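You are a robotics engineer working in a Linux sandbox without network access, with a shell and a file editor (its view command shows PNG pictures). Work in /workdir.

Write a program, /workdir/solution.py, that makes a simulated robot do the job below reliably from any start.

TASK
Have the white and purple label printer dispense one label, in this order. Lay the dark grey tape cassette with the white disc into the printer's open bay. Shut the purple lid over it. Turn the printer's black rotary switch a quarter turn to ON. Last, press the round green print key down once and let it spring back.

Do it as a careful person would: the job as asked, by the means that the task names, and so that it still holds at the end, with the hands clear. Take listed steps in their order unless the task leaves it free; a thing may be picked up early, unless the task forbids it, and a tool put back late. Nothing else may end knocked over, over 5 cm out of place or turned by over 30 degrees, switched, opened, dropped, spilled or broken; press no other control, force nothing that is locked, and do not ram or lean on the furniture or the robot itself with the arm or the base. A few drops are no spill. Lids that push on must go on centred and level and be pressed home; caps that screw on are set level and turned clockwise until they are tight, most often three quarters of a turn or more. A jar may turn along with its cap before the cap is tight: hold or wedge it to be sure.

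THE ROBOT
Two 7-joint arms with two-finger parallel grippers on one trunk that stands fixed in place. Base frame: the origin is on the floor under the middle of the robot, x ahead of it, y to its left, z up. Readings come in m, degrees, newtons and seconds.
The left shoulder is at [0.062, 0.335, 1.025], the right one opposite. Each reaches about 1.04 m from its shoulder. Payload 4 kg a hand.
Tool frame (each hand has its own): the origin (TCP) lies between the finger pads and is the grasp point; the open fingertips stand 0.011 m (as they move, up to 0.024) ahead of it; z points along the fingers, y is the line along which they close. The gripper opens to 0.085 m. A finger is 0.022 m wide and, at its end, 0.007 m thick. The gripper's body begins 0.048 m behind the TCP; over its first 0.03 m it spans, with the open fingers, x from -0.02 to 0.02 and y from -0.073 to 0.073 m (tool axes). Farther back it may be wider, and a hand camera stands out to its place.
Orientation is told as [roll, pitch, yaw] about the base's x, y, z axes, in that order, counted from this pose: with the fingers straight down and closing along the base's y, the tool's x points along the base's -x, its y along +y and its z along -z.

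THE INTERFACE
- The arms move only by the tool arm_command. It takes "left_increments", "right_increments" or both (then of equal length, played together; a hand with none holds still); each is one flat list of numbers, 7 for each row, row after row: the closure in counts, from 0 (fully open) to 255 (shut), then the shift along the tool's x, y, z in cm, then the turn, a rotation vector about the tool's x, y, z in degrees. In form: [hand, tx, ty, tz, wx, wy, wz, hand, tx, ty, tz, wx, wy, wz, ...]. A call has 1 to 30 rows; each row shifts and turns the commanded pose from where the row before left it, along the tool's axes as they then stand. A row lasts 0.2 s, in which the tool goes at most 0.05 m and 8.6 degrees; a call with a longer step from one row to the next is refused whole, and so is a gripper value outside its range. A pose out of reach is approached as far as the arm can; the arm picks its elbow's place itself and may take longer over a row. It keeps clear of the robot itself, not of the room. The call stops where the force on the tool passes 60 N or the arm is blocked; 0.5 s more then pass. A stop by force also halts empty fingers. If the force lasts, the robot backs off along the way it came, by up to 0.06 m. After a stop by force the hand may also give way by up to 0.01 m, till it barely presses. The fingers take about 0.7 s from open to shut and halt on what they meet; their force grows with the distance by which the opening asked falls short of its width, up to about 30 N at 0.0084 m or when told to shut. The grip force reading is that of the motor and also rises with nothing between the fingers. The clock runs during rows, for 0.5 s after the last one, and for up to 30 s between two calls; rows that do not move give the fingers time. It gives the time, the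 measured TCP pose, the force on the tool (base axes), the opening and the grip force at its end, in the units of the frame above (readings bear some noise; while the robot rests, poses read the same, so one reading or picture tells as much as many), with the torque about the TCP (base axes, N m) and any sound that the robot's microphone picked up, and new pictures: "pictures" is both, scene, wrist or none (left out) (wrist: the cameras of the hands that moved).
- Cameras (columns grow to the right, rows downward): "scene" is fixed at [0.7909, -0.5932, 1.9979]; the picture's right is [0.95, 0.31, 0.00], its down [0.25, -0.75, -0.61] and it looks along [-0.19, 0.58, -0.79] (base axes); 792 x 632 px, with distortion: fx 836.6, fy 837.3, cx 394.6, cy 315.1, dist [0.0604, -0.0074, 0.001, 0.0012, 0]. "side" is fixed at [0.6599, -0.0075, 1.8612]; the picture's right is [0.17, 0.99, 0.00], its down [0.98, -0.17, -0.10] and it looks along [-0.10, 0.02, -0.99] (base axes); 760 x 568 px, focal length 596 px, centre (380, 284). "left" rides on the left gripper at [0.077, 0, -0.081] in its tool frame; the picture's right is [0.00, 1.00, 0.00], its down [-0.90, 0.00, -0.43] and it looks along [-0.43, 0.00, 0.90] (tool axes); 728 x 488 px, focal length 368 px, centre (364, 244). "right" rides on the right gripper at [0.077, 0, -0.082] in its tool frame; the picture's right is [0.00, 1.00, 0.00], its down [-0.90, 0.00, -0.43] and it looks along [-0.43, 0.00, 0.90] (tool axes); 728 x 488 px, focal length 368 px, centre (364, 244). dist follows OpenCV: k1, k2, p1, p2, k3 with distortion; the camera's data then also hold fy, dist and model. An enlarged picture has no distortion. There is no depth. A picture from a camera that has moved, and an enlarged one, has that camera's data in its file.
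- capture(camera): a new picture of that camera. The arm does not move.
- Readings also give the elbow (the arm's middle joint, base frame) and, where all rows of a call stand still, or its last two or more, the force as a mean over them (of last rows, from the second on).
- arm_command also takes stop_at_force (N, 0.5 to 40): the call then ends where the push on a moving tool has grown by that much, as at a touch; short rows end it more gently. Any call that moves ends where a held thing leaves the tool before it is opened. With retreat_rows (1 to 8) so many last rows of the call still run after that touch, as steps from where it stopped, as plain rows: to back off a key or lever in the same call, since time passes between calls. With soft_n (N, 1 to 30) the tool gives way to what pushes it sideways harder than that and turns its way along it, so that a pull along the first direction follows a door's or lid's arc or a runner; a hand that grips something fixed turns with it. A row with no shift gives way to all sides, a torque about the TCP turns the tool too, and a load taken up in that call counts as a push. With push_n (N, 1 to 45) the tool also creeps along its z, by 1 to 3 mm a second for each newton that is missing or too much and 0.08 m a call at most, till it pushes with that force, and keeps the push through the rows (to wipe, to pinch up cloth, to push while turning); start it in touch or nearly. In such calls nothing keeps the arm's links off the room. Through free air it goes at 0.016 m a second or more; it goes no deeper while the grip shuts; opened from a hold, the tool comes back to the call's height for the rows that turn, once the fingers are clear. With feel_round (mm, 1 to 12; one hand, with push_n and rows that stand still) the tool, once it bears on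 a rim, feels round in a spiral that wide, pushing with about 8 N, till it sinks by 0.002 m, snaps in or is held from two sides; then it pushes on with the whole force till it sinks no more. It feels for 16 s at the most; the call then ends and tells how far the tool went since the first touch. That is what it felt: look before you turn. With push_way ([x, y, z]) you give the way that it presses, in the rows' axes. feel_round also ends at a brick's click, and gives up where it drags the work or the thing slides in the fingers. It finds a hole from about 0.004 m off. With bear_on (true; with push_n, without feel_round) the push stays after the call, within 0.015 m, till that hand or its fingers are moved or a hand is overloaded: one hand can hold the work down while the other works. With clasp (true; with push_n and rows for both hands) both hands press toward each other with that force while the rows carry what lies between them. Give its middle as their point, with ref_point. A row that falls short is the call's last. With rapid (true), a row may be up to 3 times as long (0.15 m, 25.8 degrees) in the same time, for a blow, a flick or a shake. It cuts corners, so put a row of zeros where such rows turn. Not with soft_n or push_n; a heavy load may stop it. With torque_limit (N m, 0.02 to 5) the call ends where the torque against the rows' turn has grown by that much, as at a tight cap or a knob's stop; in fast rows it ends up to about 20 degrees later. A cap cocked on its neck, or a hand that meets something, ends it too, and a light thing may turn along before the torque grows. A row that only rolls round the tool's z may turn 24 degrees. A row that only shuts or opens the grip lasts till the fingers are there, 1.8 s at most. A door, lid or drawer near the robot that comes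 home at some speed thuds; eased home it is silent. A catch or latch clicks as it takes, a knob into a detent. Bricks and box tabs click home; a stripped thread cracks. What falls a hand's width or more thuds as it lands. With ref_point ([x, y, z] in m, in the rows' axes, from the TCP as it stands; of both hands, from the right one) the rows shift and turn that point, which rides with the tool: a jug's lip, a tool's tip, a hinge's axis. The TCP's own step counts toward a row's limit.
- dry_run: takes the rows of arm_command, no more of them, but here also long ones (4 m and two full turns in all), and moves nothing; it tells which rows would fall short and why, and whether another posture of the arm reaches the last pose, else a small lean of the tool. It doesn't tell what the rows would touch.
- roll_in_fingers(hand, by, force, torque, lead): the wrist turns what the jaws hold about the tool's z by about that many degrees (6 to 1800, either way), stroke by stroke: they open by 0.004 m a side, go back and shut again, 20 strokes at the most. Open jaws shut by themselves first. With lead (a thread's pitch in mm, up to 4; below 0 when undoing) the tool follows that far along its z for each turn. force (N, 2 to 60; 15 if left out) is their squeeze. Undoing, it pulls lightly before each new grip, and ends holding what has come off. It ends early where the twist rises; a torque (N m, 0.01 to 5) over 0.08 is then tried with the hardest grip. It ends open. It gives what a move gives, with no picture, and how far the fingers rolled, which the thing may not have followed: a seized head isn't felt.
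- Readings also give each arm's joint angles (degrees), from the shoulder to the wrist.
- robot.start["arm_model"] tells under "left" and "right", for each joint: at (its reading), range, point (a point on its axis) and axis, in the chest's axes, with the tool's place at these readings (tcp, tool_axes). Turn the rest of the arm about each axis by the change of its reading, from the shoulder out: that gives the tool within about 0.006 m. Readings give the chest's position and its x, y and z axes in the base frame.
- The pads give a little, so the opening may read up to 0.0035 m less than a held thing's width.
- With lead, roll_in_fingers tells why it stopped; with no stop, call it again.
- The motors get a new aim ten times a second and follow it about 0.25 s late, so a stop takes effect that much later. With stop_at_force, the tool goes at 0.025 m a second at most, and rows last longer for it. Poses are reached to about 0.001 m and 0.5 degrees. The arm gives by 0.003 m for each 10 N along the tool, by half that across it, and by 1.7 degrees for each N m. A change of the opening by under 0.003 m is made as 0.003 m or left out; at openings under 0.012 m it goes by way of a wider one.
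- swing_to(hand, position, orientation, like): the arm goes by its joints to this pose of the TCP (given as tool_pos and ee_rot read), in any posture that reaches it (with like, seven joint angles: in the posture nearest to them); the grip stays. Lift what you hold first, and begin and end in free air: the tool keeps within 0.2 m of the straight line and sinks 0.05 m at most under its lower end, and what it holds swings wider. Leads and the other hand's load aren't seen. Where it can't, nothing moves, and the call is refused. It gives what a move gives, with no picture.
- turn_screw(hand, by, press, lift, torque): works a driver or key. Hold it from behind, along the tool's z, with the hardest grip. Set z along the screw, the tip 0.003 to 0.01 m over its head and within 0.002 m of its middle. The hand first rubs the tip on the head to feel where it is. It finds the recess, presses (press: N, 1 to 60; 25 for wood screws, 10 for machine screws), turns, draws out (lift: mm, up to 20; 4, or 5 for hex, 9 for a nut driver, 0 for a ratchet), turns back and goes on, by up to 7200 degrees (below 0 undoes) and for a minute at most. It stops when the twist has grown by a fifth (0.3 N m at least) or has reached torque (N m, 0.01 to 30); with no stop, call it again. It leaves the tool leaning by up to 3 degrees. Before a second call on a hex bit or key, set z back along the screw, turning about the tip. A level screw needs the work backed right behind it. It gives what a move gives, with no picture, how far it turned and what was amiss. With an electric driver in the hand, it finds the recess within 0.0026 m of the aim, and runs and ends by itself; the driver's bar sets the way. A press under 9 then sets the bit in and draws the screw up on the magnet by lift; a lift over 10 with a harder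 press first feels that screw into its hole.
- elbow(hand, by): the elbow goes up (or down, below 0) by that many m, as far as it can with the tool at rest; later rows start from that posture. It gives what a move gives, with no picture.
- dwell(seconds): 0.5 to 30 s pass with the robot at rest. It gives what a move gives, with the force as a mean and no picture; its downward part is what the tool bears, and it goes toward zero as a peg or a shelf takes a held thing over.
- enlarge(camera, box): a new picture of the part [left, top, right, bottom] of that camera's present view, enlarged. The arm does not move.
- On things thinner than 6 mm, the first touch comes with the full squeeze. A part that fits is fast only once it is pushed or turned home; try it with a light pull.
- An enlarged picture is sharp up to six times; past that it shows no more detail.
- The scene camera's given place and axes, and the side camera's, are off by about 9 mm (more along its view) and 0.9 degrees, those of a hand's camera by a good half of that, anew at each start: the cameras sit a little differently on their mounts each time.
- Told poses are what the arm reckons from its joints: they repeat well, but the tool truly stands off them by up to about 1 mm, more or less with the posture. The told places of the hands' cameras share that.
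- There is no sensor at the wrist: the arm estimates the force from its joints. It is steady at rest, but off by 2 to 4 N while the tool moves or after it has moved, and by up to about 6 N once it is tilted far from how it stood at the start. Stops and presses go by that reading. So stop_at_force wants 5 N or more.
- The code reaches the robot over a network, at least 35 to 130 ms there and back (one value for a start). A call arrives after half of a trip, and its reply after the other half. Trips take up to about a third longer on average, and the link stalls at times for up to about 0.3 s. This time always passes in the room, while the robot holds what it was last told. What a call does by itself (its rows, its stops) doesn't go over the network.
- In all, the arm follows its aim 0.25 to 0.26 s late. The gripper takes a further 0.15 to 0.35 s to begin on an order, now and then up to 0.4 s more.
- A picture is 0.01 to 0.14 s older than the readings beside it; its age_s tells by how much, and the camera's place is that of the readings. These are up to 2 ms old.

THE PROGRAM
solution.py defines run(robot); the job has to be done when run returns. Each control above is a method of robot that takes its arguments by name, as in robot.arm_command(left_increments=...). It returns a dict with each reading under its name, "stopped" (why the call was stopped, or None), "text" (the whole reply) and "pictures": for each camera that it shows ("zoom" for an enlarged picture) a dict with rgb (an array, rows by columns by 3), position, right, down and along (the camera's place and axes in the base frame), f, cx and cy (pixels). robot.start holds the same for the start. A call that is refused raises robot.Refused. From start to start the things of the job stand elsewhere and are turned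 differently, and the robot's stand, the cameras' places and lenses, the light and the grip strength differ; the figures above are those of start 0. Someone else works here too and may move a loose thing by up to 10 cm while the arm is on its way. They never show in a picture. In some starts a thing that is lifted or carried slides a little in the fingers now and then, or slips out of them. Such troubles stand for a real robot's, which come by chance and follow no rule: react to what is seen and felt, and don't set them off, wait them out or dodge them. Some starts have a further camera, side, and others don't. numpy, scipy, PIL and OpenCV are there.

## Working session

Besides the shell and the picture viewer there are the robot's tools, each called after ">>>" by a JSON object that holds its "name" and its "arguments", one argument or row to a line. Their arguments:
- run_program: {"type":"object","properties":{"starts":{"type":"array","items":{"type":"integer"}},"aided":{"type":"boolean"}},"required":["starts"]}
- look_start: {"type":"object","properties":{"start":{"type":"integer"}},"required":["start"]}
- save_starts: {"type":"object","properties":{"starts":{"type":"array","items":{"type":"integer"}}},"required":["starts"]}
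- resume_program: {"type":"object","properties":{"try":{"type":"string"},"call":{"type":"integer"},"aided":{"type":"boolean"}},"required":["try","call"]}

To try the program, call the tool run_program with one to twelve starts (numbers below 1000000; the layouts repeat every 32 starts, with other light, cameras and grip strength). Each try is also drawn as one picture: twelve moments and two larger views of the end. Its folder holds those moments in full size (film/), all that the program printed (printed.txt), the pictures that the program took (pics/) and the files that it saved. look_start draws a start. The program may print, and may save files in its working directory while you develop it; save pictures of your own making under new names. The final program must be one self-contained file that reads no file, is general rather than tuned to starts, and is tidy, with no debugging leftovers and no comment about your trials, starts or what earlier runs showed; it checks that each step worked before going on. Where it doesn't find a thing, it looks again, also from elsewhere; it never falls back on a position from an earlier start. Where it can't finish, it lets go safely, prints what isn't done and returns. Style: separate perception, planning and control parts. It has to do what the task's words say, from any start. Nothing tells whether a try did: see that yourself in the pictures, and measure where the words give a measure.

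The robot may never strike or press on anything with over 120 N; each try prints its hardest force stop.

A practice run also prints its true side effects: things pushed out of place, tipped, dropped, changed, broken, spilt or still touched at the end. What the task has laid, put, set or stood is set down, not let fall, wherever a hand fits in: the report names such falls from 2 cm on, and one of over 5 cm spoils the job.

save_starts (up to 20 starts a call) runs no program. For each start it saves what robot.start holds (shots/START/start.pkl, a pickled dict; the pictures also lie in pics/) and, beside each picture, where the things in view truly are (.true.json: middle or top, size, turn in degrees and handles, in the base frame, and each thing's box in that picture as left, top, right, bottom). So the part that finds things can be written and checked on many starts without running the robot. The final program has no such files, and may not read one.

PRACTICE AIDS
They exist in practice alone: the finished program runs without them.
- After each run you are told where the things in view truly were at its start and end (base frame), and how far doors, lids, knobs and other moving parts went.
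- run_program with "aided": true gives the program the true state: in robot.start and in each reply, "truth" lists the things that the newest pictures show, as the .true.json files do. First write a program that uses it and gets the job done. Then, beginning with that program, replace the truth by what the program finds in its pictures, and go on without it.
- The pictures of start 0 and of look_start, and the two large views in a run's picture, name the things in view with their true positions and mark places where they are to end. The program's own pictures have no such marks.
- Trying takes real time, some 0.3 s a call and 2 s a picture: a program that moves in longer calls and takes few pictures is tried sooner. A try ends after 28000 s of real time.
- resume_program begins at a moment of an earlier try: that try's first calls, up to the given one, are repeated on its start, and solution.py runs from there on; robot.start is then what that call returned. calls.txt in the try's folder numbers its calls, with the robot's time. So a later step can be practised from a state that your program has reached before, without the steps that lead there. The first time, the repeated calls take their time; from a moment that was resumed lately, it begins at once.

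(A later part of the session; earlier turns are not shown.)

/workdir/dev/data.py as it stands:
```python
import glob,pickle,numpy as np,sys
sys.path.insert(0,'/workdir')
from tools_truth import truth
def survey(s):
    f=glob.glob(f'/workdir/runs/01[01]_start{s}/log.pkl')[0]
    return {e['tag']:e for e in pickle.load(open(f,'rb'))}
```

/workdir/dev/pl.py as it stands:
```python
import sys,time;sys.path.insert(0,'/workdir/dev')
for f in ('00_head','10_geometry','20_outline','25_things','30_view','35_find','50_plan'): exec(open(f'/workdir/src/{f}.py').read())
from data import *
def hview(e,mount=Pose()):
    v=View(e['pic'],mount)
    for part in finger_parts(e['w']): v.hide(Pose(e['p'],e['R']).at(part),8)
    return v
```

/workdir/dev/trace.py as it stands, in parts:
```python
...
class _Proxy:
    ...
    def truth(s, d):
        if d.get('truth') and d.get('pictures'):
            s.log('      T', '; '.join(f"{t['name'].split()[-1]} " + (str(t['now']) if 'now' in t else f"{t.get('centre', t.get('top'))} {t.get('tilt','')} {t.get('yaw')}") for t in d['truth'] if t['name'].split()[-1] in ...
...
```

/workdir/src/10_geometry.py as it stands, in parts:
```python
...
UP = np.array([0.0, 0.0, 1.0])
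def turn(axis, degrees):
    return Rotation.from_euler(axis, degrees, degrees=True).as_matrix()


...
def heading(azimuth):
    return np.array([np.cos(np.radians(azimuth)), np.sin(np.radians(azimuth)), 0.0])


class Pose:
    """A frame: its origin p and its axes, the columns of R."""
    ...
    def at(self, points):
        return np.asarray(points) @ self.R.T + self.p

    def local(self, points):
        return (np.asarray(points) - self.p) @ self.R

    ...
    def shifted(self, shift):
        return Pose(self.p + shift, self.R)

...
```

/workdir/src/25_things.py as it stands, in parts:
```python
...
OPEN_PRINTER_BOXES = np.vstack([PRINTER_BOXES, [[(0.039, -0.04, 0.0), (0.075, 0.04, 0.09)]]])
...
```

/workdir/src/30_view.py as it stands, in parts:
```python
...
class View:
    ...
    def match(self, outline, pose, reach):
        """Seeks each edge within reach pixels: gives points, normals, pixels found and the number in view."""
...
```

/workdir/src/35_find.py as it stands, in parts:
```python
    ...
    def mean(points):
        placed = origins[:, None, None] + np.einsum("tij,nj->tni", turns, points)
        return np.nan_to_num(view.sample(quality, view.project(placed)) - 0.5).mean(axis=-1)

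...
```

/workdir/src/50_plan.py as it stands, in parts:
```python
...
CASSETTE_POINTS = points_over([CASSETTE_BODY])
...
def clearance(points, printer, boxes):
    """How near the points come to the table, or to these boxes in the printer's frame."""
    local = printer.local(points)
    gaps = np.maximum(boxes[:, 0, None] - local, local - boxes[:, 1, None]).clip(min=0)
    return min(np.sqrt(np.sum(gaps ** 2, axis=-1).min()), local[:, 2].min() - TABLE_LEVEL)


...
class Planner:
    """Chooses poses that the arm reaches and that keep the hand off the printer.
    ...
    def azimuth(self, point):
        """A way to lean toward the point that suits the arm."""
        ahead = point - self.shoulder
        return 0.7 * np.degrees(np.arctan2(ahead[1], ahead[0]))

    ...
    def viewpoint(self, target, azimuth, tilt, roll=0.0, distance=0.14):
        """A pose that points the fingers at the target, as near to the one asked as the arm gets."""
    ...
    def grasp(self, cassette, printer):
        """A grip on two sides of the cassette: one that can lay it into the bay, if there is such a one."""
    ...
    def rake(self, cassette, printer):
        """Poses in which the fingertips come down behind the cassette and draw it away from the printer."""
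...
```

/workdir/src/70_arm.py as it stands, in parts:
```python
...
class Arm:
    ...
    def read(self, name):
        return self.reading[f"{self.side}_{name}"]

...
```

```bash
cd /workdir && cat > dev/acc.py <<'E'
import sys,re,glob,numpy as np
rows=[]
for d in sorted(sum((glob.glob(f'/workdir/runs/{a}*') for a in sys.argv[1:]),[])):
    L=open(d+'/trace.txt').read().split('\n');w='';ev=[]
    for l in L:
        m=re.match(r'(\d+) t([\d.]+) (\S*) r',l)
        if m:w=m[3]
        if l.startswith('      T'):
            m=re.search(r'cassette (\[.*?\]) (\S+)',l);tc=np.array(eval(m[1])) if m else None;sl=m and m[2]
            m=re.search(r'bay (\[.*?\])',l);tb=np.array(eval(m[1]))+[0,0,.02] if m else tb if 'tb' in dir() else None
        m=re.match(r'\s+> (cassette|track_printer) (\[.*?\])',l)
        if m and w.startswith('load'):
            k='hold' if 'lay_into' in w else 'insp' if 'inspect' in w and 'seat' not in w else 'seek' if 'seek' in w else None
            if k and tc is not None:ev.append((k,m[1],np.array(eval(m[2]))-(tc if m[1]=='cassette' else tb),tc-tb,sl))
    g=lambda k,n:[e for e in ev if e[0]==k and e[1]==n]
    r=[g('insp','track_printer')[-1][2],g('hold','track_printer')[0][2],g('hold','track_printer')[-1][2],g('hold','cassette')[-2][2],g('hold','cassette')[-1][3],g('seek','cassette')[-1][3]]
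    rows.append(np.array(r)*1e3);print(d.split('/')[-1],' '.join(str(x.round(1)) for x in rows[-1]),g('seek','cassette')[-1][4],len(g('hold','track_printer')))
np.set_printoptions(precision=1,suppress=True);print('insp, fore, over, cas, placed, released');print(np.mean(rows,0).tolist().__repr__()[:0],np.mean(rows,0).T,np.std(rows,0).T,sep='\n')
E
python3 dev/acc.py 013 014 | cut -c1-170
cat > dev/t6.py <<'E'
from pl import *
from multiprocessing import Pool
PL=Planner(np.array([0.06,0.33,1.025]))
S=[]
for s in range(20):
    T=truth(s);S.append((np.array(T['label printer cassette bay']['top'])+[0,0,.02],np.array(T['tape cassette']['centre'])))
def one(i):
    rng=np.random.default_rng(i)
    bay,c=S[(5,15)[i%2] if i<300 else rng.integers(20)];rel=c-bay
    bay=np.array([rng.choice([.83,.88]),rng.choice([.01,.06,.11]),.94])
    P=Pose(bay);C=Pose(bay+rel+rng.uniform(0,.11)*heading(rng.uniform(0,360)),turn('z',rng.uniform(0,90)))
    if clearance(C.at(CASSETTE_POINTS)+.01*UP,P,OPEN_PRINTER_BOXES)<.008 or P.local(C.p)[0]<-.35:return None
    tag=(bay[:2].tolist(),P.local(C.p)[:2].round(3).tolist(),round(C.yaw));out=''
    for k in range(4):
        if PL.viewpoint(C.p,PL.azimuth(C.p),25,distance=.16) is None:return i<300,out+'V',tag
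        g=PL.grasp(C,P)
        if g:return i<300,out+('g' if g.fits_bay else 's'),tag
        try:r=PL.rake(C,P)
        except Failure:return i<300,out+'X',tag
        C=C.shifted((r[2].p-r[1].p)*.95);out+='r'
    return i<300,out+'X',tag
if __name__=='__main__':
    from collections import Counter
    R=[r for r in Pool(8).map(one,range(700)) if r]
    print(Counter((r[0],r[1]) for r in R))
    for r in [r for r in R if r[1][-1] in 'XV'][:25]:print(r)
E
nproc; OMP_NUM_THREADS=1 timeout 560 python3 dev/t6.py
```

```text
013_start0 [-0.1 -0.4 -0.2] [-1.6  0.  -0.2] [ 2.3  1.7 -0.2] [ 0.2  0.4 -0.7] [ 2.  0. -0.] [ 2.  0. -0.] 0 3
013_start15 [-0.4  0.9  0.3] [-1.9  1.3  0.3] [0.3 2.3 0.3] [1.  1.3 0.2] [ 0.  1. -0.] [ 0.  1. -2.] 4 3
013_start17 [ 0.  -0.1 -0.1] [-1.6  0.6 -0.1] [ 2.2  1.5 -0.1] [-0.2  0.9 -0.2] [1. 0. 1.] [1. 0. 1.] 1 3
013_start2 [-0.5  2.3 -1.1] [-1.5  3.7 -1.1] [ 2.   1.9 -1.1] [ 0.1  1.7 -1. ] [ 1.  0. -0.] [ 0.  0. -2.] 10 4
013_start5 [ 0.2 -2.3 -0.7] [-1.2 -1.6 -0.7] [ 2.5 -0.8 -0.7] [ 0.7 -1.3 -0.6] [ 2.  0. -0.] [ 2.  0. -0.] 0 3
013_start7 [-1.6 -0.9 -0.7] [-3.2 -0.1 -0.7] [ 0.4 -0.6 -0.7] [-1.2 -0.8 -0.1] [1. 0. 1.] [0. 0. 1.] 1 3
014_start10 [ 0.9  0.1 -0.7] [-0.4  1.  -0.7] [ 3.6  1.  -0.7] [ 1.2  0.2 -1.3] [1. 0. 1.] [1. 0. 1.] 0 3
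014_start11 [-1.3  0.7 -0.6] [-2.3  1.9 -0.6] [ 0.7  1.6 -0.6] [-0.6  1.4 -0.8] [2. 0. 1.] [1. 0. 1.] 2 3
014_start12 [-0.6 -0.4 -0.2] [-1.7  0.5 -0.2] [ 1.5  0.6 -0.2] [ 0.   0.  -0.2] [ 0.  0. -1.] [ 0.  0. -2.] 4 3
014_start13 [ 1.3  0.5 -0.4] [-0.2  1.  -0.4] [ 2.7  2.3 -0.4] [ 1.9  0.9 -0.5] [ 1.  0. -0.] [ 0.  0. -1.] 0 3
014_start14 [-1.1  0.  -0.4] [-1.7  1.1 -0.4] [ 1.9 -0.3 -0.4] [-0.3 -0.5 -0.1] [ 3.  0. -0.] [ 2.  0. -1.] 1 3
014_start3 [-0.3  0.3 -0.2] [-1.5  2.1 -0.2] [ 1.6  0.2 -0.2] [ 0.1 -0.9  0.3] [1. 0. 1.] [ 1.  0. -0.] 1 3
014_start4 [-1.   1.9 -0.1] [-1.3  3.2 -0.1] [ 2.3  1.3 -0.1] [-0.1  0.2  0.5] [ 2.  0. -2.] [ 1.  0. -2.] 1 3
014_start6 [ 0.4 -0.6 -0.1] [-1.4  0.1 -0.1] [ 1.1  1.3 -0.1] [ 0.6  0.8 -0.4] [ 1.  0. -4.] [ 1.  0. -4.] 0 3
014_start8 [ 0.9  0.2 -0. ] [-0.9  1.1 -0. ] [ 2.3  1.8 -0. ] [ 0.7  0.9 -0.4] [ 0.  0. -0.] [ 0.  0. -0.] 0 3
014_start9 [-0.4  0.8 -0.2] [-1.3  1.6 -0.2] [ 1.1  1.1 -0.2] [ 0.3 -0.1 -0.7] [ 0.  0. -1.] [ 0.  0. -1.] 1 3
insp, fore, over, cas, placed, released

[[-0.2 -1.5  1.8  0.3  1.1  0.8]
 [ 0.2  1.1  1.1  0.3  0.1  0.1]
 [-0.3 -0.3 -0.3 -0.4 -0.2 -0.7]]
[[0.8 0.7 0.9 0.7 0.9 0.8]
 [1.  1.2 0.9 0.9 0.2 0.2]
 [0.3 0.3 0.3 0.5 1.3 1.4]]
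2
Counter({(False, 'g'): 311, (True, 'g'): 88, (True, 's'): 38, (True, 'rg'): 30, (True, 'X'): 29, (False, 's'): 6, (False, 'rg'): 6, (True, 'rs'): 4, (False, 'X'): 3, (False, 'rs'): 2, (True, 'rrg'): 1})
(True, 'X', ([0.88, 0.06], [-0.04, -0.176], 1))
(True, 'X', ([0.88, 0.01], [-0.042, -0.201], 52))
(True, 'X', ([0.88, 0.01], [-0.05, -0.176], 33))
(True, 'X', ([0.88, 0.06], [0.002, -0.21], 23))
(True, 'X', ([0.88, 0.06], [-0.045, -0.175], 76))
(True, 'X', ([0.88, 0.01], [-0.093, -0.168], 87))
(True, 'X', ([0.88, 0.01], [-0.059, -0.19], 62))
(True, 'X', ([0.88, 0.01], [-0.053, -0.18], 28))
(True, 'X', ([0.88, 0.01], [-0.008, -0.267], 26))
(True, 'X', ([0.83, 0.01], [-0.041, -0.273], 2))
(True, 'X', ([0.83, 0.01], [0.024, -0.21], 86))
(True, 'X', ([0.88, 0.11], [0.016, -0.201], 67))
(True, 'X', ([0.88, 0.01], [-0.063, -0.179], 33))
(True, 'X', ([0.83, 0.11], [0.06, -0.175], 16))
(True, 'X', ([0.88, 0.11], [0.05, -0.201], 12))
(True, 'X', ([0.88, 0.01], [-0.088, -0.177], 27))
(True, 'X', ([0.88, 0.06], [-0.002, -0.18], 9))
(True, 'X', ([0.83, 0.01], [-0.048, -0.185], 27))
(True, 'X', ([0.83, 0.01], [-0.009, -0.212], 52))
(True, 'X', ([0.83, 0.01], [-0.025, -0.17], 81))
(True, 'X', ([0.88, 0.06], [-0.002, -0.176], 21))
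(True, 'X', ([0.88, 0.11], [0.051, -0.172], 27))
(True, 'X', ([0.88, 0.01], [-0.02, -0.213], 89))
(True, 'X', ([0.88, 0.06], [-0.043, -0.173], 9))
(True, 'X', ([0.88, 0.06], [0.021, -0.211], 53))
```

```bash
cd /workdir && ls && ls src dev runs && cat build.sh && wc -l src/*.py && cat src/00_head.py src/10_geometry.py src/20_outline.py
```

```text
build.sh
dev
pics
runs
shots
solution.py
src
start0
tools_truth.py
v
dev:
_t.py
acc.py
ba0.py
cas1.py
cas2.py
common.py
data.py
e1.py
e2.py
e3.py
e4.py
e5.py
e6.py
e7.py
e8.py
fit2.pkl
fit2.py
fit3.py
fit4.py
fitmodel.py
knob1.py
last.sh
lib.py
m1.npy
mont.py
mounts0.pkl
mounts1.pkl
ov.py
ovh.py
pl.py
s1.py
sum.py
t1.py
t2.py
t3.py
t4.py
t5.py
t6.py
trace.py

runs:
002_start1
003_start1
004_start1
005_start1
006_start1
007_start1
008_start1
009_start3
010_start0
010_start1
010_start2
010_start3
010_start4
010_start5
010_start6
010_start7
010_start8
010_start9
011_start10
011_start11
011_start12
011_start13
011_start14
011_start15
011_start16
011_start17
011_start18
011_start19
012_start1
013_start0
013_start15
013_start17
013_start2
013_start5
013_start7
014_start10
014_start11
014_start12
014_start13
014_start14
014_start3
014_start4
014_start6
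014_start8
014_start9

src:
00_head.py
10_geometry.py
20_outline.py
25_things.py
30_view.py
35_find.py
50_plan.py
70_arm.py
80_job.py
#!/bin/bash
cd /workdir
cat src/*.py > solution.py
[ "$1" = dev ] && cat dev/trace.py >> solution.py
python3 -m pyflakes solution.py 2>/dev/null; python3 -c "import ast;ast.parse(open('solution.py').read())"; awk 'length>120{print FILENAME": "FNR" too long"}' src/*.py; wc -l solution.py
   12 src/00_head.py
   69 src/10_geometry.py
   53 src/20_outline.py
  108 src/25_things.py
  120 src/30_view.py
  136 src/35_find.py
  201 src/50_plan.py
  148 src/70_arm.py
  311 src/80_job.py
 1158 total
"""Makes the label printer dispense one label: cassette in, lid shut, switch on, print key."""

from contextlib import suppress
from dataclasses import dataclass
from functools import lru_cache
from itertools import combinations, product

import cv2
import numpy as np
from scipy.ndimage import map_coordinates
from scipy.spatial.transform import Rotation

# ------------------------------------------------------------------ geometry

UP = np.array([0.0, 0.0, 1.0])


def turn(axis, degrees):
    return Rotation.from_euler(axis, degrees, degrees=True).as_matrix()


def unit(vectors):
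    return vectors / np.linalg.norm(vectors, axis=-1, keepdims=True)


def wrap(angle, period=360.0):
    return (angle + period / 2) % period - period / 2


def heading(azimuth):
    return np.array([np.cos(np.radians(azimuth)), np.sin(np.radians(azimuth)), 0.0])


class Pose:
    """A frame: its origin p and its axes, the columns of R."""

    def __init__(self, p=(0.0, 0.0, 0.0), R=np.eye(3)):
        self.p, self.R = np.array(p, float), np.array(R, float)

    def __matmul__(self, other):
        return Pose(self.at(other.p), self.R @ other.R)

    def at(self, points):
        return np.asarray(points) @ self.R.T + self.p

    def local(self, points):
        return (np.asarray(points) - self.p) @ self.R

    def inverse(self):
        return Pose(-self.p @ self.R, self.R.T)

    def shifted(self, shift):
        return Pose(self.p + shift, self.R)

    def raised(self, height):
        return self.shifted(height * UP)

    def nudged(self, twist):
        """Shifted and turned along its own axes (m, rad)."""
        return self @ Pose(twist[:3], Rotation.from_rotvec(twist[3:]).as_matrix())

    def angle_to(self, other):
        return np.degrees(Rotation.from_matrix(self.R.T @ other.R).magnitude())

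    def distance_to(self, other):
        return np.linalg.norm(self.p - other.p)

    @property
    def yaw(self):
        return np.degrees(np.arctan2(self.R[1, 0], self.R[0, 0]))

    @property
    def slope(self):
        return np.degrees(np.arccos(np.clip(self.R[2, 2], -1, 1)))


def lean(azimuth, tilt, roll=0.0):
    """Tool axes with the camera on top and the fingers tilted from straight down toward azimuth."""
    return turn("z", azimuth) @ turn("y", -tilt) @ np.diag([1.0, -1.0, -1.0]) @ turn("z", roll)


BRIGHT, DARK, PURPLE, NOT_PURPLE = range(4)


@dataclass
class Outline:
    """Points along a thing's edges, counterclockwise as seen from above.

    shade tells how the inside looks against the outside. Where an edge tops an upright wall of
    some depth, the wall's foot bounds the thing when that side is in sight.
    """

    points: np.ndarray
    tangents: np.ndarray
    shade: np.ndarray
    depth: np.ndarray

    def __add__(self, other):
        return Outline(*(np.concatenate(pair) for pair in zip(vars(self).values(), vars(other).values())))

    def __getitem__(self, chosen):
        return Outline(*(field[chosen] for field in vars(self).values()))


def line(start, end, shade, depth=0.0, count=14):
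    tangents = np.tile(unit(np.subtract(end, start)), (count, 1))
    return Outline(np.linspace(start, end, count + 2)[1:-1], tangents, np.full(count, shade), np.full(count, depth))


def loop(corners, shade, depth=0.0, count=14):
    sides = [line(a, b, shade, depth, count) for a, b in zip(corners, np.roll(corners, -1, axis=0))]
    return sum(sides[1:], sides[0])


def rectangle(xs, ys, z):
    return np.array([(xs[0], ys[0], z), (xs[1], ys[0], z), (xs[1], ys[1], z), (xs[0], ys[1], z)])


def circle(centre, radius, count=24):
    return centre + radius * np.array([heading(azimuth) for azimuth in np.arange(count) * 360 / count])


@dataclass
class Pattern:
    """Points of a thing where a picture should show some quality (marked) and where not (plain)."""

    marked: np.ndarray
    plain: np.ndarray


def grid(xs, ys, zs):
    return np.stack(np.meshgrid(xs, ys, zs), axis=-1).reshape(-1, 3).astype(float)
```

```bash
cd /workdir && cat src/25_things.py src/30_view.py src/35_find.py
```

```text
# -------------------------------------------------------- shapes of the things

# The printer's frame: origin in the middle of the bay's rim, x toward the lid's hinge, z up.
TABLE_LEVEL = -0.06
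BAY_FLOOR = -0.02
BAY_HALF_WIDTH = 0.034
PRINTER_FRONT = -0.105
PRINTER_MIDDLE = np.array([-0.025, -0.035, 0.0])
HINGE = np.array([0.041, 0.0, 0.002])
LID_LENGTH = 0.088
LID_OPEN = 110.0
LID_CATCH = np.array([-0.04, 0.0, 0.0046])
SHUT_LID = grid(np.linspace(-0.041, 0.03, 6), np.linspace(-0.034, 0.034, 6), [LID_CATCH[2]])
SWITCH_PIVOT = np.array([0.0, -0.085, 0.0])
SWITCH_SKIRT = 0.009
SWITCH_TOP = 0.0285
SWITCH_ON = -45.0
KEY_TOP = np.array([-0.075, -0.09, -0.013])
KEY_RADIUS = 0.0102
KEY_TRAVEL = 0.005
LAMP = np.array([-0.0746, -0.0548, -0.022])
TRAY = grid(np.linspace(-0.06, 0.016, 12), np.linspace(0.056, 0.082, 6), [-0.037])

# Boxes (low corner, high corner): body, tray, bay, switch block, switch, key.
PRINTER_BOXES = np.array([
    [(-0.105, -0.125, -0.06), (0.045, 0.047, -0.025)],
    [(-0.075, 0.045, -0.06), (0.03, 0.09, -0.037)],
    [(-0.04, -0.04, -0.06), (0.043, 0.04, 0.0)],
    [(-0.042, -0.125, -0.06), (0.042, -0.045, 0.001)],
    [(-0.014, -0.099, 0.0), (0.014, -0.071, 0.03)],
    [(-0.09, -0.105, -0.06), (-0.06, -0.075, -0.012)],
])
OPEN_PRINTER_BOXES = np.vstack([PRINTER_BOXES, [[(0.039, -0.04, 0.0), (0.075, 0.04, 0.09)]]])

PRINTER_OUTLINE = (
    loop(rectangle((-0.0277, 0.0269), (-0.1119, -0.0571), 0.0009), NOT_PURPLE)
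    + line((0.0406, -0.12, -0.0015), (0.0406, -0.055, -0.0015), PURPLE)
    + line((-0.035, -0.1213, -0.0015), (0.035, -0.1213, -0.0015), PURPLE, depth=0.016)
    + line((0.0267, 0.065, -0.037), (0.0267, 0.085, -0.037), PURPLE, count=6)
    + line((0.02, 0.0857, -0.037), (-0.068, 0.0857, -0.037), PURPLE)
    + loop(circle((-0.0748, -0.0897, -0.0129), KEY_RADIUS), NOT_PURPLE, count=1)
    + loop(circle((-0.0748, -0.0897, -0.0215), 0.0147), DARK, depth=0.0027, count=1))
OPEN_PRINTER_OUTLINE = (
    PRINTER_OUTLINE
    + loop(circle(LAMP, 0.0049, 12), DARK, depth=0.002, count=1)
    + line((0.0386, -0.038, -0.0002), (0.0386, 0.038, -0.0002), BRIGHT)
    + line((0.03, 0.0384, -0.0002), (-0.038, 0.0384, -0.0002), BRIGHT)
    + line((-0.038, -0.0397, -0.0002), (0.038, -0.0397, -0.0002), BRIGHT)
    + line((-0.0345, 0.032, -0.0002), (-0.0345, -0.032, -0.0002), DARK))
PRINTER_PATTERN = Pattern(
    marked=np.vstack([loop(rectangle((-0.035, 0.034), (-0.117, -0.051), 0), PURPLE, count=3).points,
                      grid([-0.05, -0.02, 0.01], [0.065, 0.078], [-0.037])]),
    plain=np.vstack([grid([-0.016, 0.016], [-0.101, -0.069], [0]),
                     grid([-0.095, -0.065], [-0.115, -0.06, -0.02, 0.025], [-0.025]),
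                     grid([-0.02, 0.02], [-0.14, 0.11], [-0.02]), grid([0.055], [-0.11, -0.08], [0])]))
SWITCH_PATTERN = Pattern(marked=grid([0.005, 0.0065, 0.008, 0.0095], [0], [SWITCH_TOP]),
                         plain=grid([-0.004, 0.001, 0.005, 0.008], [-0.003, 0.003], [SWITCH_TOP]))

# The cassette's frame: origin in its middle, z toward the side with the disc.
CASSETTE_WIDTH = 0.062
CASSETTE_HEIGHT = 0.016
CASSETTE_BODY = grid([-0.031, 0.031], [-0.031, 0.031], [-0.008, 0.008])
DISC_CENTRE = np.array([0.008, 0.006, 0.006])
DISC_RADIUS = 0.0182
CASSETTE_OUTLINE = (loop(circle(DISC_CENTRE, DISC_RADIUS, 14), BRIGHT, count=2)
                    + loop(rectangle((-0.0252, 0.0091), (-0.0271, -0.0149), 0.0061), BRIGHT, count=7))
CASSETTE_PATTERN = Pattern(
    marked=np.vstack([circle(DISC_CENTRE, 0.014, 6),
                      grid(np.linspace(-0.023, 0.007, 7), [-0.0255, -0.0165], [0.006])]),
    plain=np.vstack([grid([-0.024, -0.016], [-0.009, 0.001, 0.011, 0.022], [0.006]),
                     grid([0.014, 0.023], [-0.024, -0.016], [0.006]), grid([-0.008, 0.025], [0.025], [0.006])]))

# The hand, in the tool frame.
FULL_OPENING = 0.085
PAD_HALF_WIDTH = 0.011
WRIST_BEHIND = 0.3095
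HAND_BODY = [grid([-0.06, 0.0], [-0.04, 0.04], [-0.125, -0.09]), grid([0.0, 0.1], [-0.045, 0.045], [-0.165, -0.08]),
             np.vstack([circle((0, 0, z), 0.047, 8) for z in (-0.085, -0.2)])]


def closure_for(opening):
    return round(np.interp(opening, [0, 0.013, 0.045, 0.0625, 0.0745, FULL_OPENING], [255, 215, 120, 70, 32, 0]))


def fingertip(opening):
    """How far the fingertips stand ahead of the TCP."""
    return np.interp(opening, [0, 0.013, 0.04, 0.0625, FULL_OPENING], [0.0241, 0.0246, 0.0228, 0.0183, 0.0111])


def low_corner(opening):
    """Midway between the fingertips' lower corners, which lead a leaning hand."""
    return np.array([-PAD_HALF_WIDTH, 0.0, fingertip(opening)])


def finger_parts(opening):
    """The corner points of the fingers' convex parts."""
    y, z = opening / 2, fingertip(opening)
    pad = [(y, z), (y + 0.008, z), (y + 0.014, z - 0.018), (y + 0.028, z - 0.05), (y, z - 0.06)]
    links = [(y - 0.004, z - 0.045), (y + 0.028, z - 0.045), (max(0.062, y + 0.031), -0.065), (0.06, -0.09),
             (0.02, -0.09)]
    return [np.array([(x, side * y, z) for x in (-half, half) for y, z in profile])
            for side in (-1, 1) for half, profile in ((PAD_HALF_WIDTH, pad), (0.02, links))]


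def lid_point(angle, radius):
    return HINGE + radius * np.array([-np.cos(np.radians(angle)), 0.0, np.sin(np.radians(angle))])


# ---------------------------------------------------------------- perception


class View:
    """A picture in linear light and without distortion, with the camera that took it."""

    def __init__(self, picture, mount=Pose()):
        rgb = (np.asarray(picture["rgb"], np.float32) / 255) ** 2.2
        self.focal = np.array([picture["f"], picture.get("fy", picture["f"])])
        self.centre = np.array([picture["cx"], picture["cy"]])
        if picture.get("dist") is not None:
            matrix = np.vstack([np.column_stack([np.diag(self.focal), self.centre]), UP])
            rgb = cv2.undistort(rgb, matrix, np.asarray(picture["dist"], float))
        axes = np.column_stack([picture["right"], picture["down"], picture["along"]])
        self.told = Pose(picture["position"], Rotation.from_matrix(axes).as_matrix())
        self.mount = mount
        red, green, blue = cv2.split(cv2.GaussianBlur(rgb, (0, 0), 0.7))
        self.grey = (red + green + blue) / 3
        self.purple = (red + blue) / 2 - green
        self.purpleness = np.clip((np.minimum(red, blue) - green) / (self.grey + 0.003) / 0.3, 0, 1)
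        self.greenness = (green - np.maximum(red, blue)) / (self.grey + 0.003)
        self.hidden = np.zeros(self.grey.shape, np.uint8)

    @property
    def camera(self):
        return self.told @ self.mount

    def project(self, points, camera=None):
        local = (camera or self.camera).local(points)
        return local[..., :2] / np.maximum(local[..., 2:], 1e-3) * self.focal + self.centre

    def ray(self, pixel):
        """The line of sight through a pixel, one metre deep."""
        return self.camera.R @ np.append((pixel - self.centre) / self.focal, 1.0)

    def hide(self, points, margin=5):
        """Marks what lies behind the hull of these points."""
        hull = cv2.convexHull(np.clip(self.project(points), -5000, 5000).astype(np.int32))
        cv2.fillConvexPoly(self.hidden, hull, 1)
        cv2.polylines(self.hidden, [hull], True, 1, 2 * margin)

    def sample(self, image, pixels):
        """The image's values at these pixels; NaN outside of it and where it is hidden."""
        coordinates = np.moveaxis(pixels[..., ::-1], -1, 0)
        values = map_coordinates(image, coordinates, order=1, cval=np.nan, prefilter=False)
        return np.where(map_coordinates(self.hidden, coordinates, order=0), np.nan, values)

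    def silhouette(self, outline, pose):
        """The outline's points as they bound the thing from here, and its outward normals in the picture."""
        wall_in_sight = np.cross(outline.tangents, pose.local(self.camera.p) - outline.points)[:, 2] < 0
        points = outline.points - np.outer(outline.depth * wall_in_sight, UP)
        along = unit(self.project(pose.at(points + 1e-4 * outline.tangents)) - self.project(pose.at(points)))
        return points, np.column_stack([-along[:, 1], along[:, 0]])

    def match(self, outline, pose, reach):
        """Seeks each edge within reach pixels: gives points, normals, pixels found and the number in view."""
        points, normals = self.silhouette(outline, pose)
        pixels = self.project(pose.at(points))
        offsets = np.arange(-reach - 1.5, reach + 1.6, 0.5)
        probes = pixels[:, None] + offsets[:, None] * normals[:, None]
        grey = self.sample(self.grey, probes)
        by_colour = outline.shade[:, None] >= PURPLE
        profile = np.where(by_colour, 2.5 * self.sample(self.purple, probes), grey)
        profile *= np.where(outline.shade % 2, -1, 1)[:, None]
        drop = np.nan_to_num(profile[:, :-4] - profile[:, 4:])
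        offsets = offsets[2:-2]
        best = 1 + np.argmax((drop * (1 - 0.5 * (offsets / reach) ** 2))[:, 1:-1], axis=1)
        rows = np.arange(len(best))
        best = np.clip(best + np.argmax([drop[rows, best + k] for k in (-1, 0, 1)], axis=0) - 1, 1, len(offsets) - 2)
        before, peak, after = (drop[rows, best + k] for k in (-1, 0, 1))
        in_view = np.isfinite(grey[:, len(offsets) // 2 + np.array([-2, 6])]).all(axis=1)
        least_drop = 0.003 + 0.15 * np.nan_to_num(grey[rows, best + 2])
        found = in_view & (peak >= np.maximum(before, after)) & (peak > least_drop)
        shift = offsets[best] + 0.25 * (after - before) / np.maximum(2 * peak - before - after, 1e-6)
        return points[found], normals[found], (pixels + shift[:, None] * normals)[found], in_view.sum()


@dataclass
class Fit:
    pose: Pose
    mount: Pose
    share: float
    count: int


def fit_outline(views, outline, guess, spread, reaches, mount_spread=None):
    """Moves a thing, and with mount_spread the camera on its mount too, till its outline meets the edges seen.

    The spreads tell how far each of the six coordinates is likely to be off (m, rad). The fit's share
    is the part of the outline that was met in the worst of the views.
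    """
    sigma = np.concatenate([spread, np.zeros(6) if mount_spread is None else mount_spread])
    basis = np.diag(sigma)[:, sigma > 0]
    first_mount = views[0].mount
    x = np.zeros(basis.shape[1])

    def place(values):
        twists = basis @ values
        return guess.nudged(twists[:6]), first_mount.nudged(twists[6:])

    def misses(values):
        pose, mount = place(values)
        return [np.sum((view.project(pose.at(points), view.told @ mount) - pixels) * normals, axis=1)
                for view, (points, normals, pixels, _) in zip(views, matches)]

    for reach in reaches:
        pose, mount = place(x)
        for view in views:
            view.mount = mount
        matches = [view.match(outline, pose, reach) for view in views]
        for tolerance in (0.6, 0.3, 0.2, 0.2):
            miss = np.concatenate(misses(x))
            slopes = np.array([np.concatenate(misses(x + step)) - miss for step in 1e-3 * np.eye(len(x))]) / 1e-3
            weighted = slopes / (1 + (miss / (tolerance * reach)) ** 2) / (0.3 * reach) ** 2
            x = x - np.linalg.solve(weighted @ slopes.T + np.eye(len(x)), weighted @ miss + x)
    met = [np.sum(np.abs(miss) < 1.5) for miss in misses(x)]
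    share = min(count / max(match[3], 1) for count, match in zip(met, matches))
    return Fit(*place(x), share, min(met))


def pattern_scores(view, quality, pattern, origins, turns):
    """How well the pattern fits (1 at best) for each origin and turn; quality is an image from 0 to 1."""
    def mean(points):
        placed = origins[:, None, None] + np.einsum("tij,nj->tni", turns, points)
        return np.nan_to_num(view.sample(quality, view.project(placed)) - 0.5).mean(axis=-1)

    return mean(pattern.marked) - mean(pattern.plain)


def best_placement(view, quality, pattern, anchor, pixel, depths, turns):
    """The best score and pose of a thing whose anchor point is seen at this pixel."""
    origins = view.camera.p + np.outer(depths, view.ray(pixel))
    scores = pattern_scores(view, quality, Pattern(pattern.marked - anchor, pattern.plain - anchor), origins, turns)
    i, k = np.unravel_index(np.argmax(scores), scores.shape)
    return scores[i, k], Pose(origins[i] - turns[k] @ anchor, turns[k])


def round_spots(view, image, levels, least_fill):
    """Centre and long diameter of each oval that stands out of the image at one of these levels."""
    spots = []
    for level in levels:
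        mask = ((image > level) & (view.hidden == 0)).astype(np.uint8)
        for contour in cv2.findContours(mask, cv2.RETR_LIST, cv2.CHAIN_APPROX_NONE)[0]:
            hull = cv2.convexHull(contour)
            if not 16 <= len(contour) <= 600 or len(hull) < 5:
                continue
            centre, axes, _ = cv2.fitEllipse(hull if len(contour) > 60 else contour)
            fill = -cv2.contourArea(contour, oriented=True) / (np.pi / 4 * axes[0] * axes[1] + 1)
            known = any(np.hypot(*(spot - centre)) < 0.2 * size < 0.25 * max(axes) for spot, size in spots)
            if least_fill < fill < 1.1 and min(axes) > 0.45 * max(axes) and not known:
                spots.append((np.array(centre), max(axes) + 1))
    return spots


LEVEL_TURNS = turn("z", np.arange(0, 360, 4)[:, None])
SLOPES = [np.eye(3)] + [turn("z", way) @ turn("y", slope) @ turn("z", -way)
                        for slope in (22, 42) for way in range(0, 360, 45)]


def track_printer(views, guess, outline, height_spread=0.0, mount_spread=None):
    """Fits the printer's outline near a guess: the purple edges first, as they can't be mistaken."""
    spread = [0.02, 0.02, height_spread, 0, 0, 0.1]
    scale = views[0].focal[0] / views[0].camera.distance_to(guess)
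    reaches = np.maximum(scale * np.array([0.012, 0.006, 0.003]), 2.5)
    rough = fit_outline(views, outline[outline.shade >= PURPLE], guess, spread, reaches, mount_spread)
    fit = fit_outline(views, outline, rough.pose, spread, (4, 2.5), mount_spread)
    return fit if fit.share > 0.6 and fit.count >= 45 else None


def find_printer(view, outline):
    """Seeks the printer in the whole picture, starting from its green key."""
    candidates = [best_placement(view, view.purpleness, PRINTER_PATTERN, KEY_TOP, pixel,
                                 2 * KEY_RADIUS * view.focal[0] / size * np.geomspace(0.75, 1.5, 25), LEVEL_TURNS)
                  for pixel, size in round_spots(view, view.greenness, (0.5, 0.8), 0.7)]
    for score, pose in sorted(candidates, key=lambda candidate: -candidate[0])[:3]:
        fit = score > 0.35 and track_printer([view], pose, outline, height_spread=0.05)
        if fit:
            return fit.pose
    return None


def track_cassette(view, guess):
    """Fits the cassette's disc and label near a guess."""
    scale = view.focal[0] / view.camera.distance_to(guess)
    reaches = np.maximum(scale * np.array([0.005, 0.002, 0.001, 0.0]), 2.5)
    fit = fit_outline([view], CASSETTE_OUTLINE, guess, [0.01, 0.01, 0.01, 0.15, 0.15, 0.1], reaches)
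    return fit.pose if fit.share > 0.85 and fit.count >= 38 else None


def find_cassette(view, printer):
    """Seeks the cassette, level or aslant, between the table and the printer's top, starting from its disc."""
    candidates = []
    for pixel, size in round_spots(view, view.grey, np.geomspace(0.04, 0.8, 8), 0.88):
        depths = 2 * DISC_RADIUS * view.focal[0] / size * np.geomspace(0.9, 1.35, 8)
        heights = printer.local(view.camera.p + np.outer(depths, view.ray(pixel)))[:, 2]
        depths = depths[(heights > TABLE_LEVEL - 0.05 * depths) & (heights < 0.06)]
        if not len(depths):
            continue
        white = view.grey[tuple(np.clip(pixel[::-1].astype(int), 0, np.array(view.grey.shape) - 1))]
        whiteness = np.clip(view.grey / (0.35 * white + 1e-3) - 0.6, 0, 1)
        for slope in SLOPES:
            score, pose = best_placement(view, whiteness, CASSETTE_PATTERN, DISC_CENTRE, pixel, depths,
                                         slope @ LEVEL_TURNS)
            candidates.append((score - 0.002 * pose.slope, pose))
            if score < 0.45 and pose.slope == 0:
                break
    for score, pose in sorted(candidates, key=lambda candidate: -candidate[0])[:6]:
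        pose = score > 0.6 and track_cassette(view, pose)
        if pose:
            return pose
    return None


def lid_covers_bay(view, printer):
    return np.mean(view.sample(view.purpleness, view.project(printer.at(SHUT_LID))) > 0.5) > 0.7


def switch_bearing(view, printer):
    """Where the white mark on the switch points, in the printer's frame, or None."""
    bearings = np.arange(-60.0, 61.0)
    ring = view.sample(view.grey, view.project(printer.at(SWITCH_PIVOT + circle((0, 0, SWITCH_TOP), 0.007, 60))))
    whiteness = np.clip(view.grey / np.nanmax(ring, initial=0.02), 0, 1)
    scores = pattern_scores(view, whiteness, SWITCH_PATTERN, printer.at([SWITCH_PIVOT]),
                            printer.R @ turn("z", bearings[:, None]))[0]
    return bearings[np.argmax(scores)] if scores.max() > 0.45 else None


def lamp_lit(view, printer):
    lamp, deck = (np.mean(view.sample(view.grey, view.project(printer.at(points))))
                  for points in (circle(LAMP, 0.002, 4), circle(LAMP, 0.011, 8)))
    return lamp > 0.6 * deck


def label_out(view, printer):
    """Whether something pale lies on the purple tray."""
    purpleness, grey = (view.sample(image, view.project(printer.at(TRAY))) for image in (view.purpleness, view.grey))
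    bare = np.median(grey[purpleness > 0.5]) if np.any(purpleness > 0.5) else np.inf
    return np.mean((purpleness < 0.3) & (grey > 2 * bare)) > 0.1


def levelled(pose):
    """The pose set level, if it is nearly so."""
    return Pose(pose.p, turn("z", pose.yaw)) if pose.slope < 6 else pose


def gripped(cassette, hand):
    """The cassette's pose in the hand that holds it by two sides, with its x pointing ahead."""
    up = hand.R.T @ cassette.R[:, 2]
    return Pose(hand.local(cassette.p), lean(0, np.degrees(np.arctan2(up[0], -up[2]))).T)


def in_bay(cassette, printer):
    x, y, z = printer.local(cassette.p)
    return max(abs(x), abs(y)) < 0.006 and z < 0.005 and cassette.slope < 15
```

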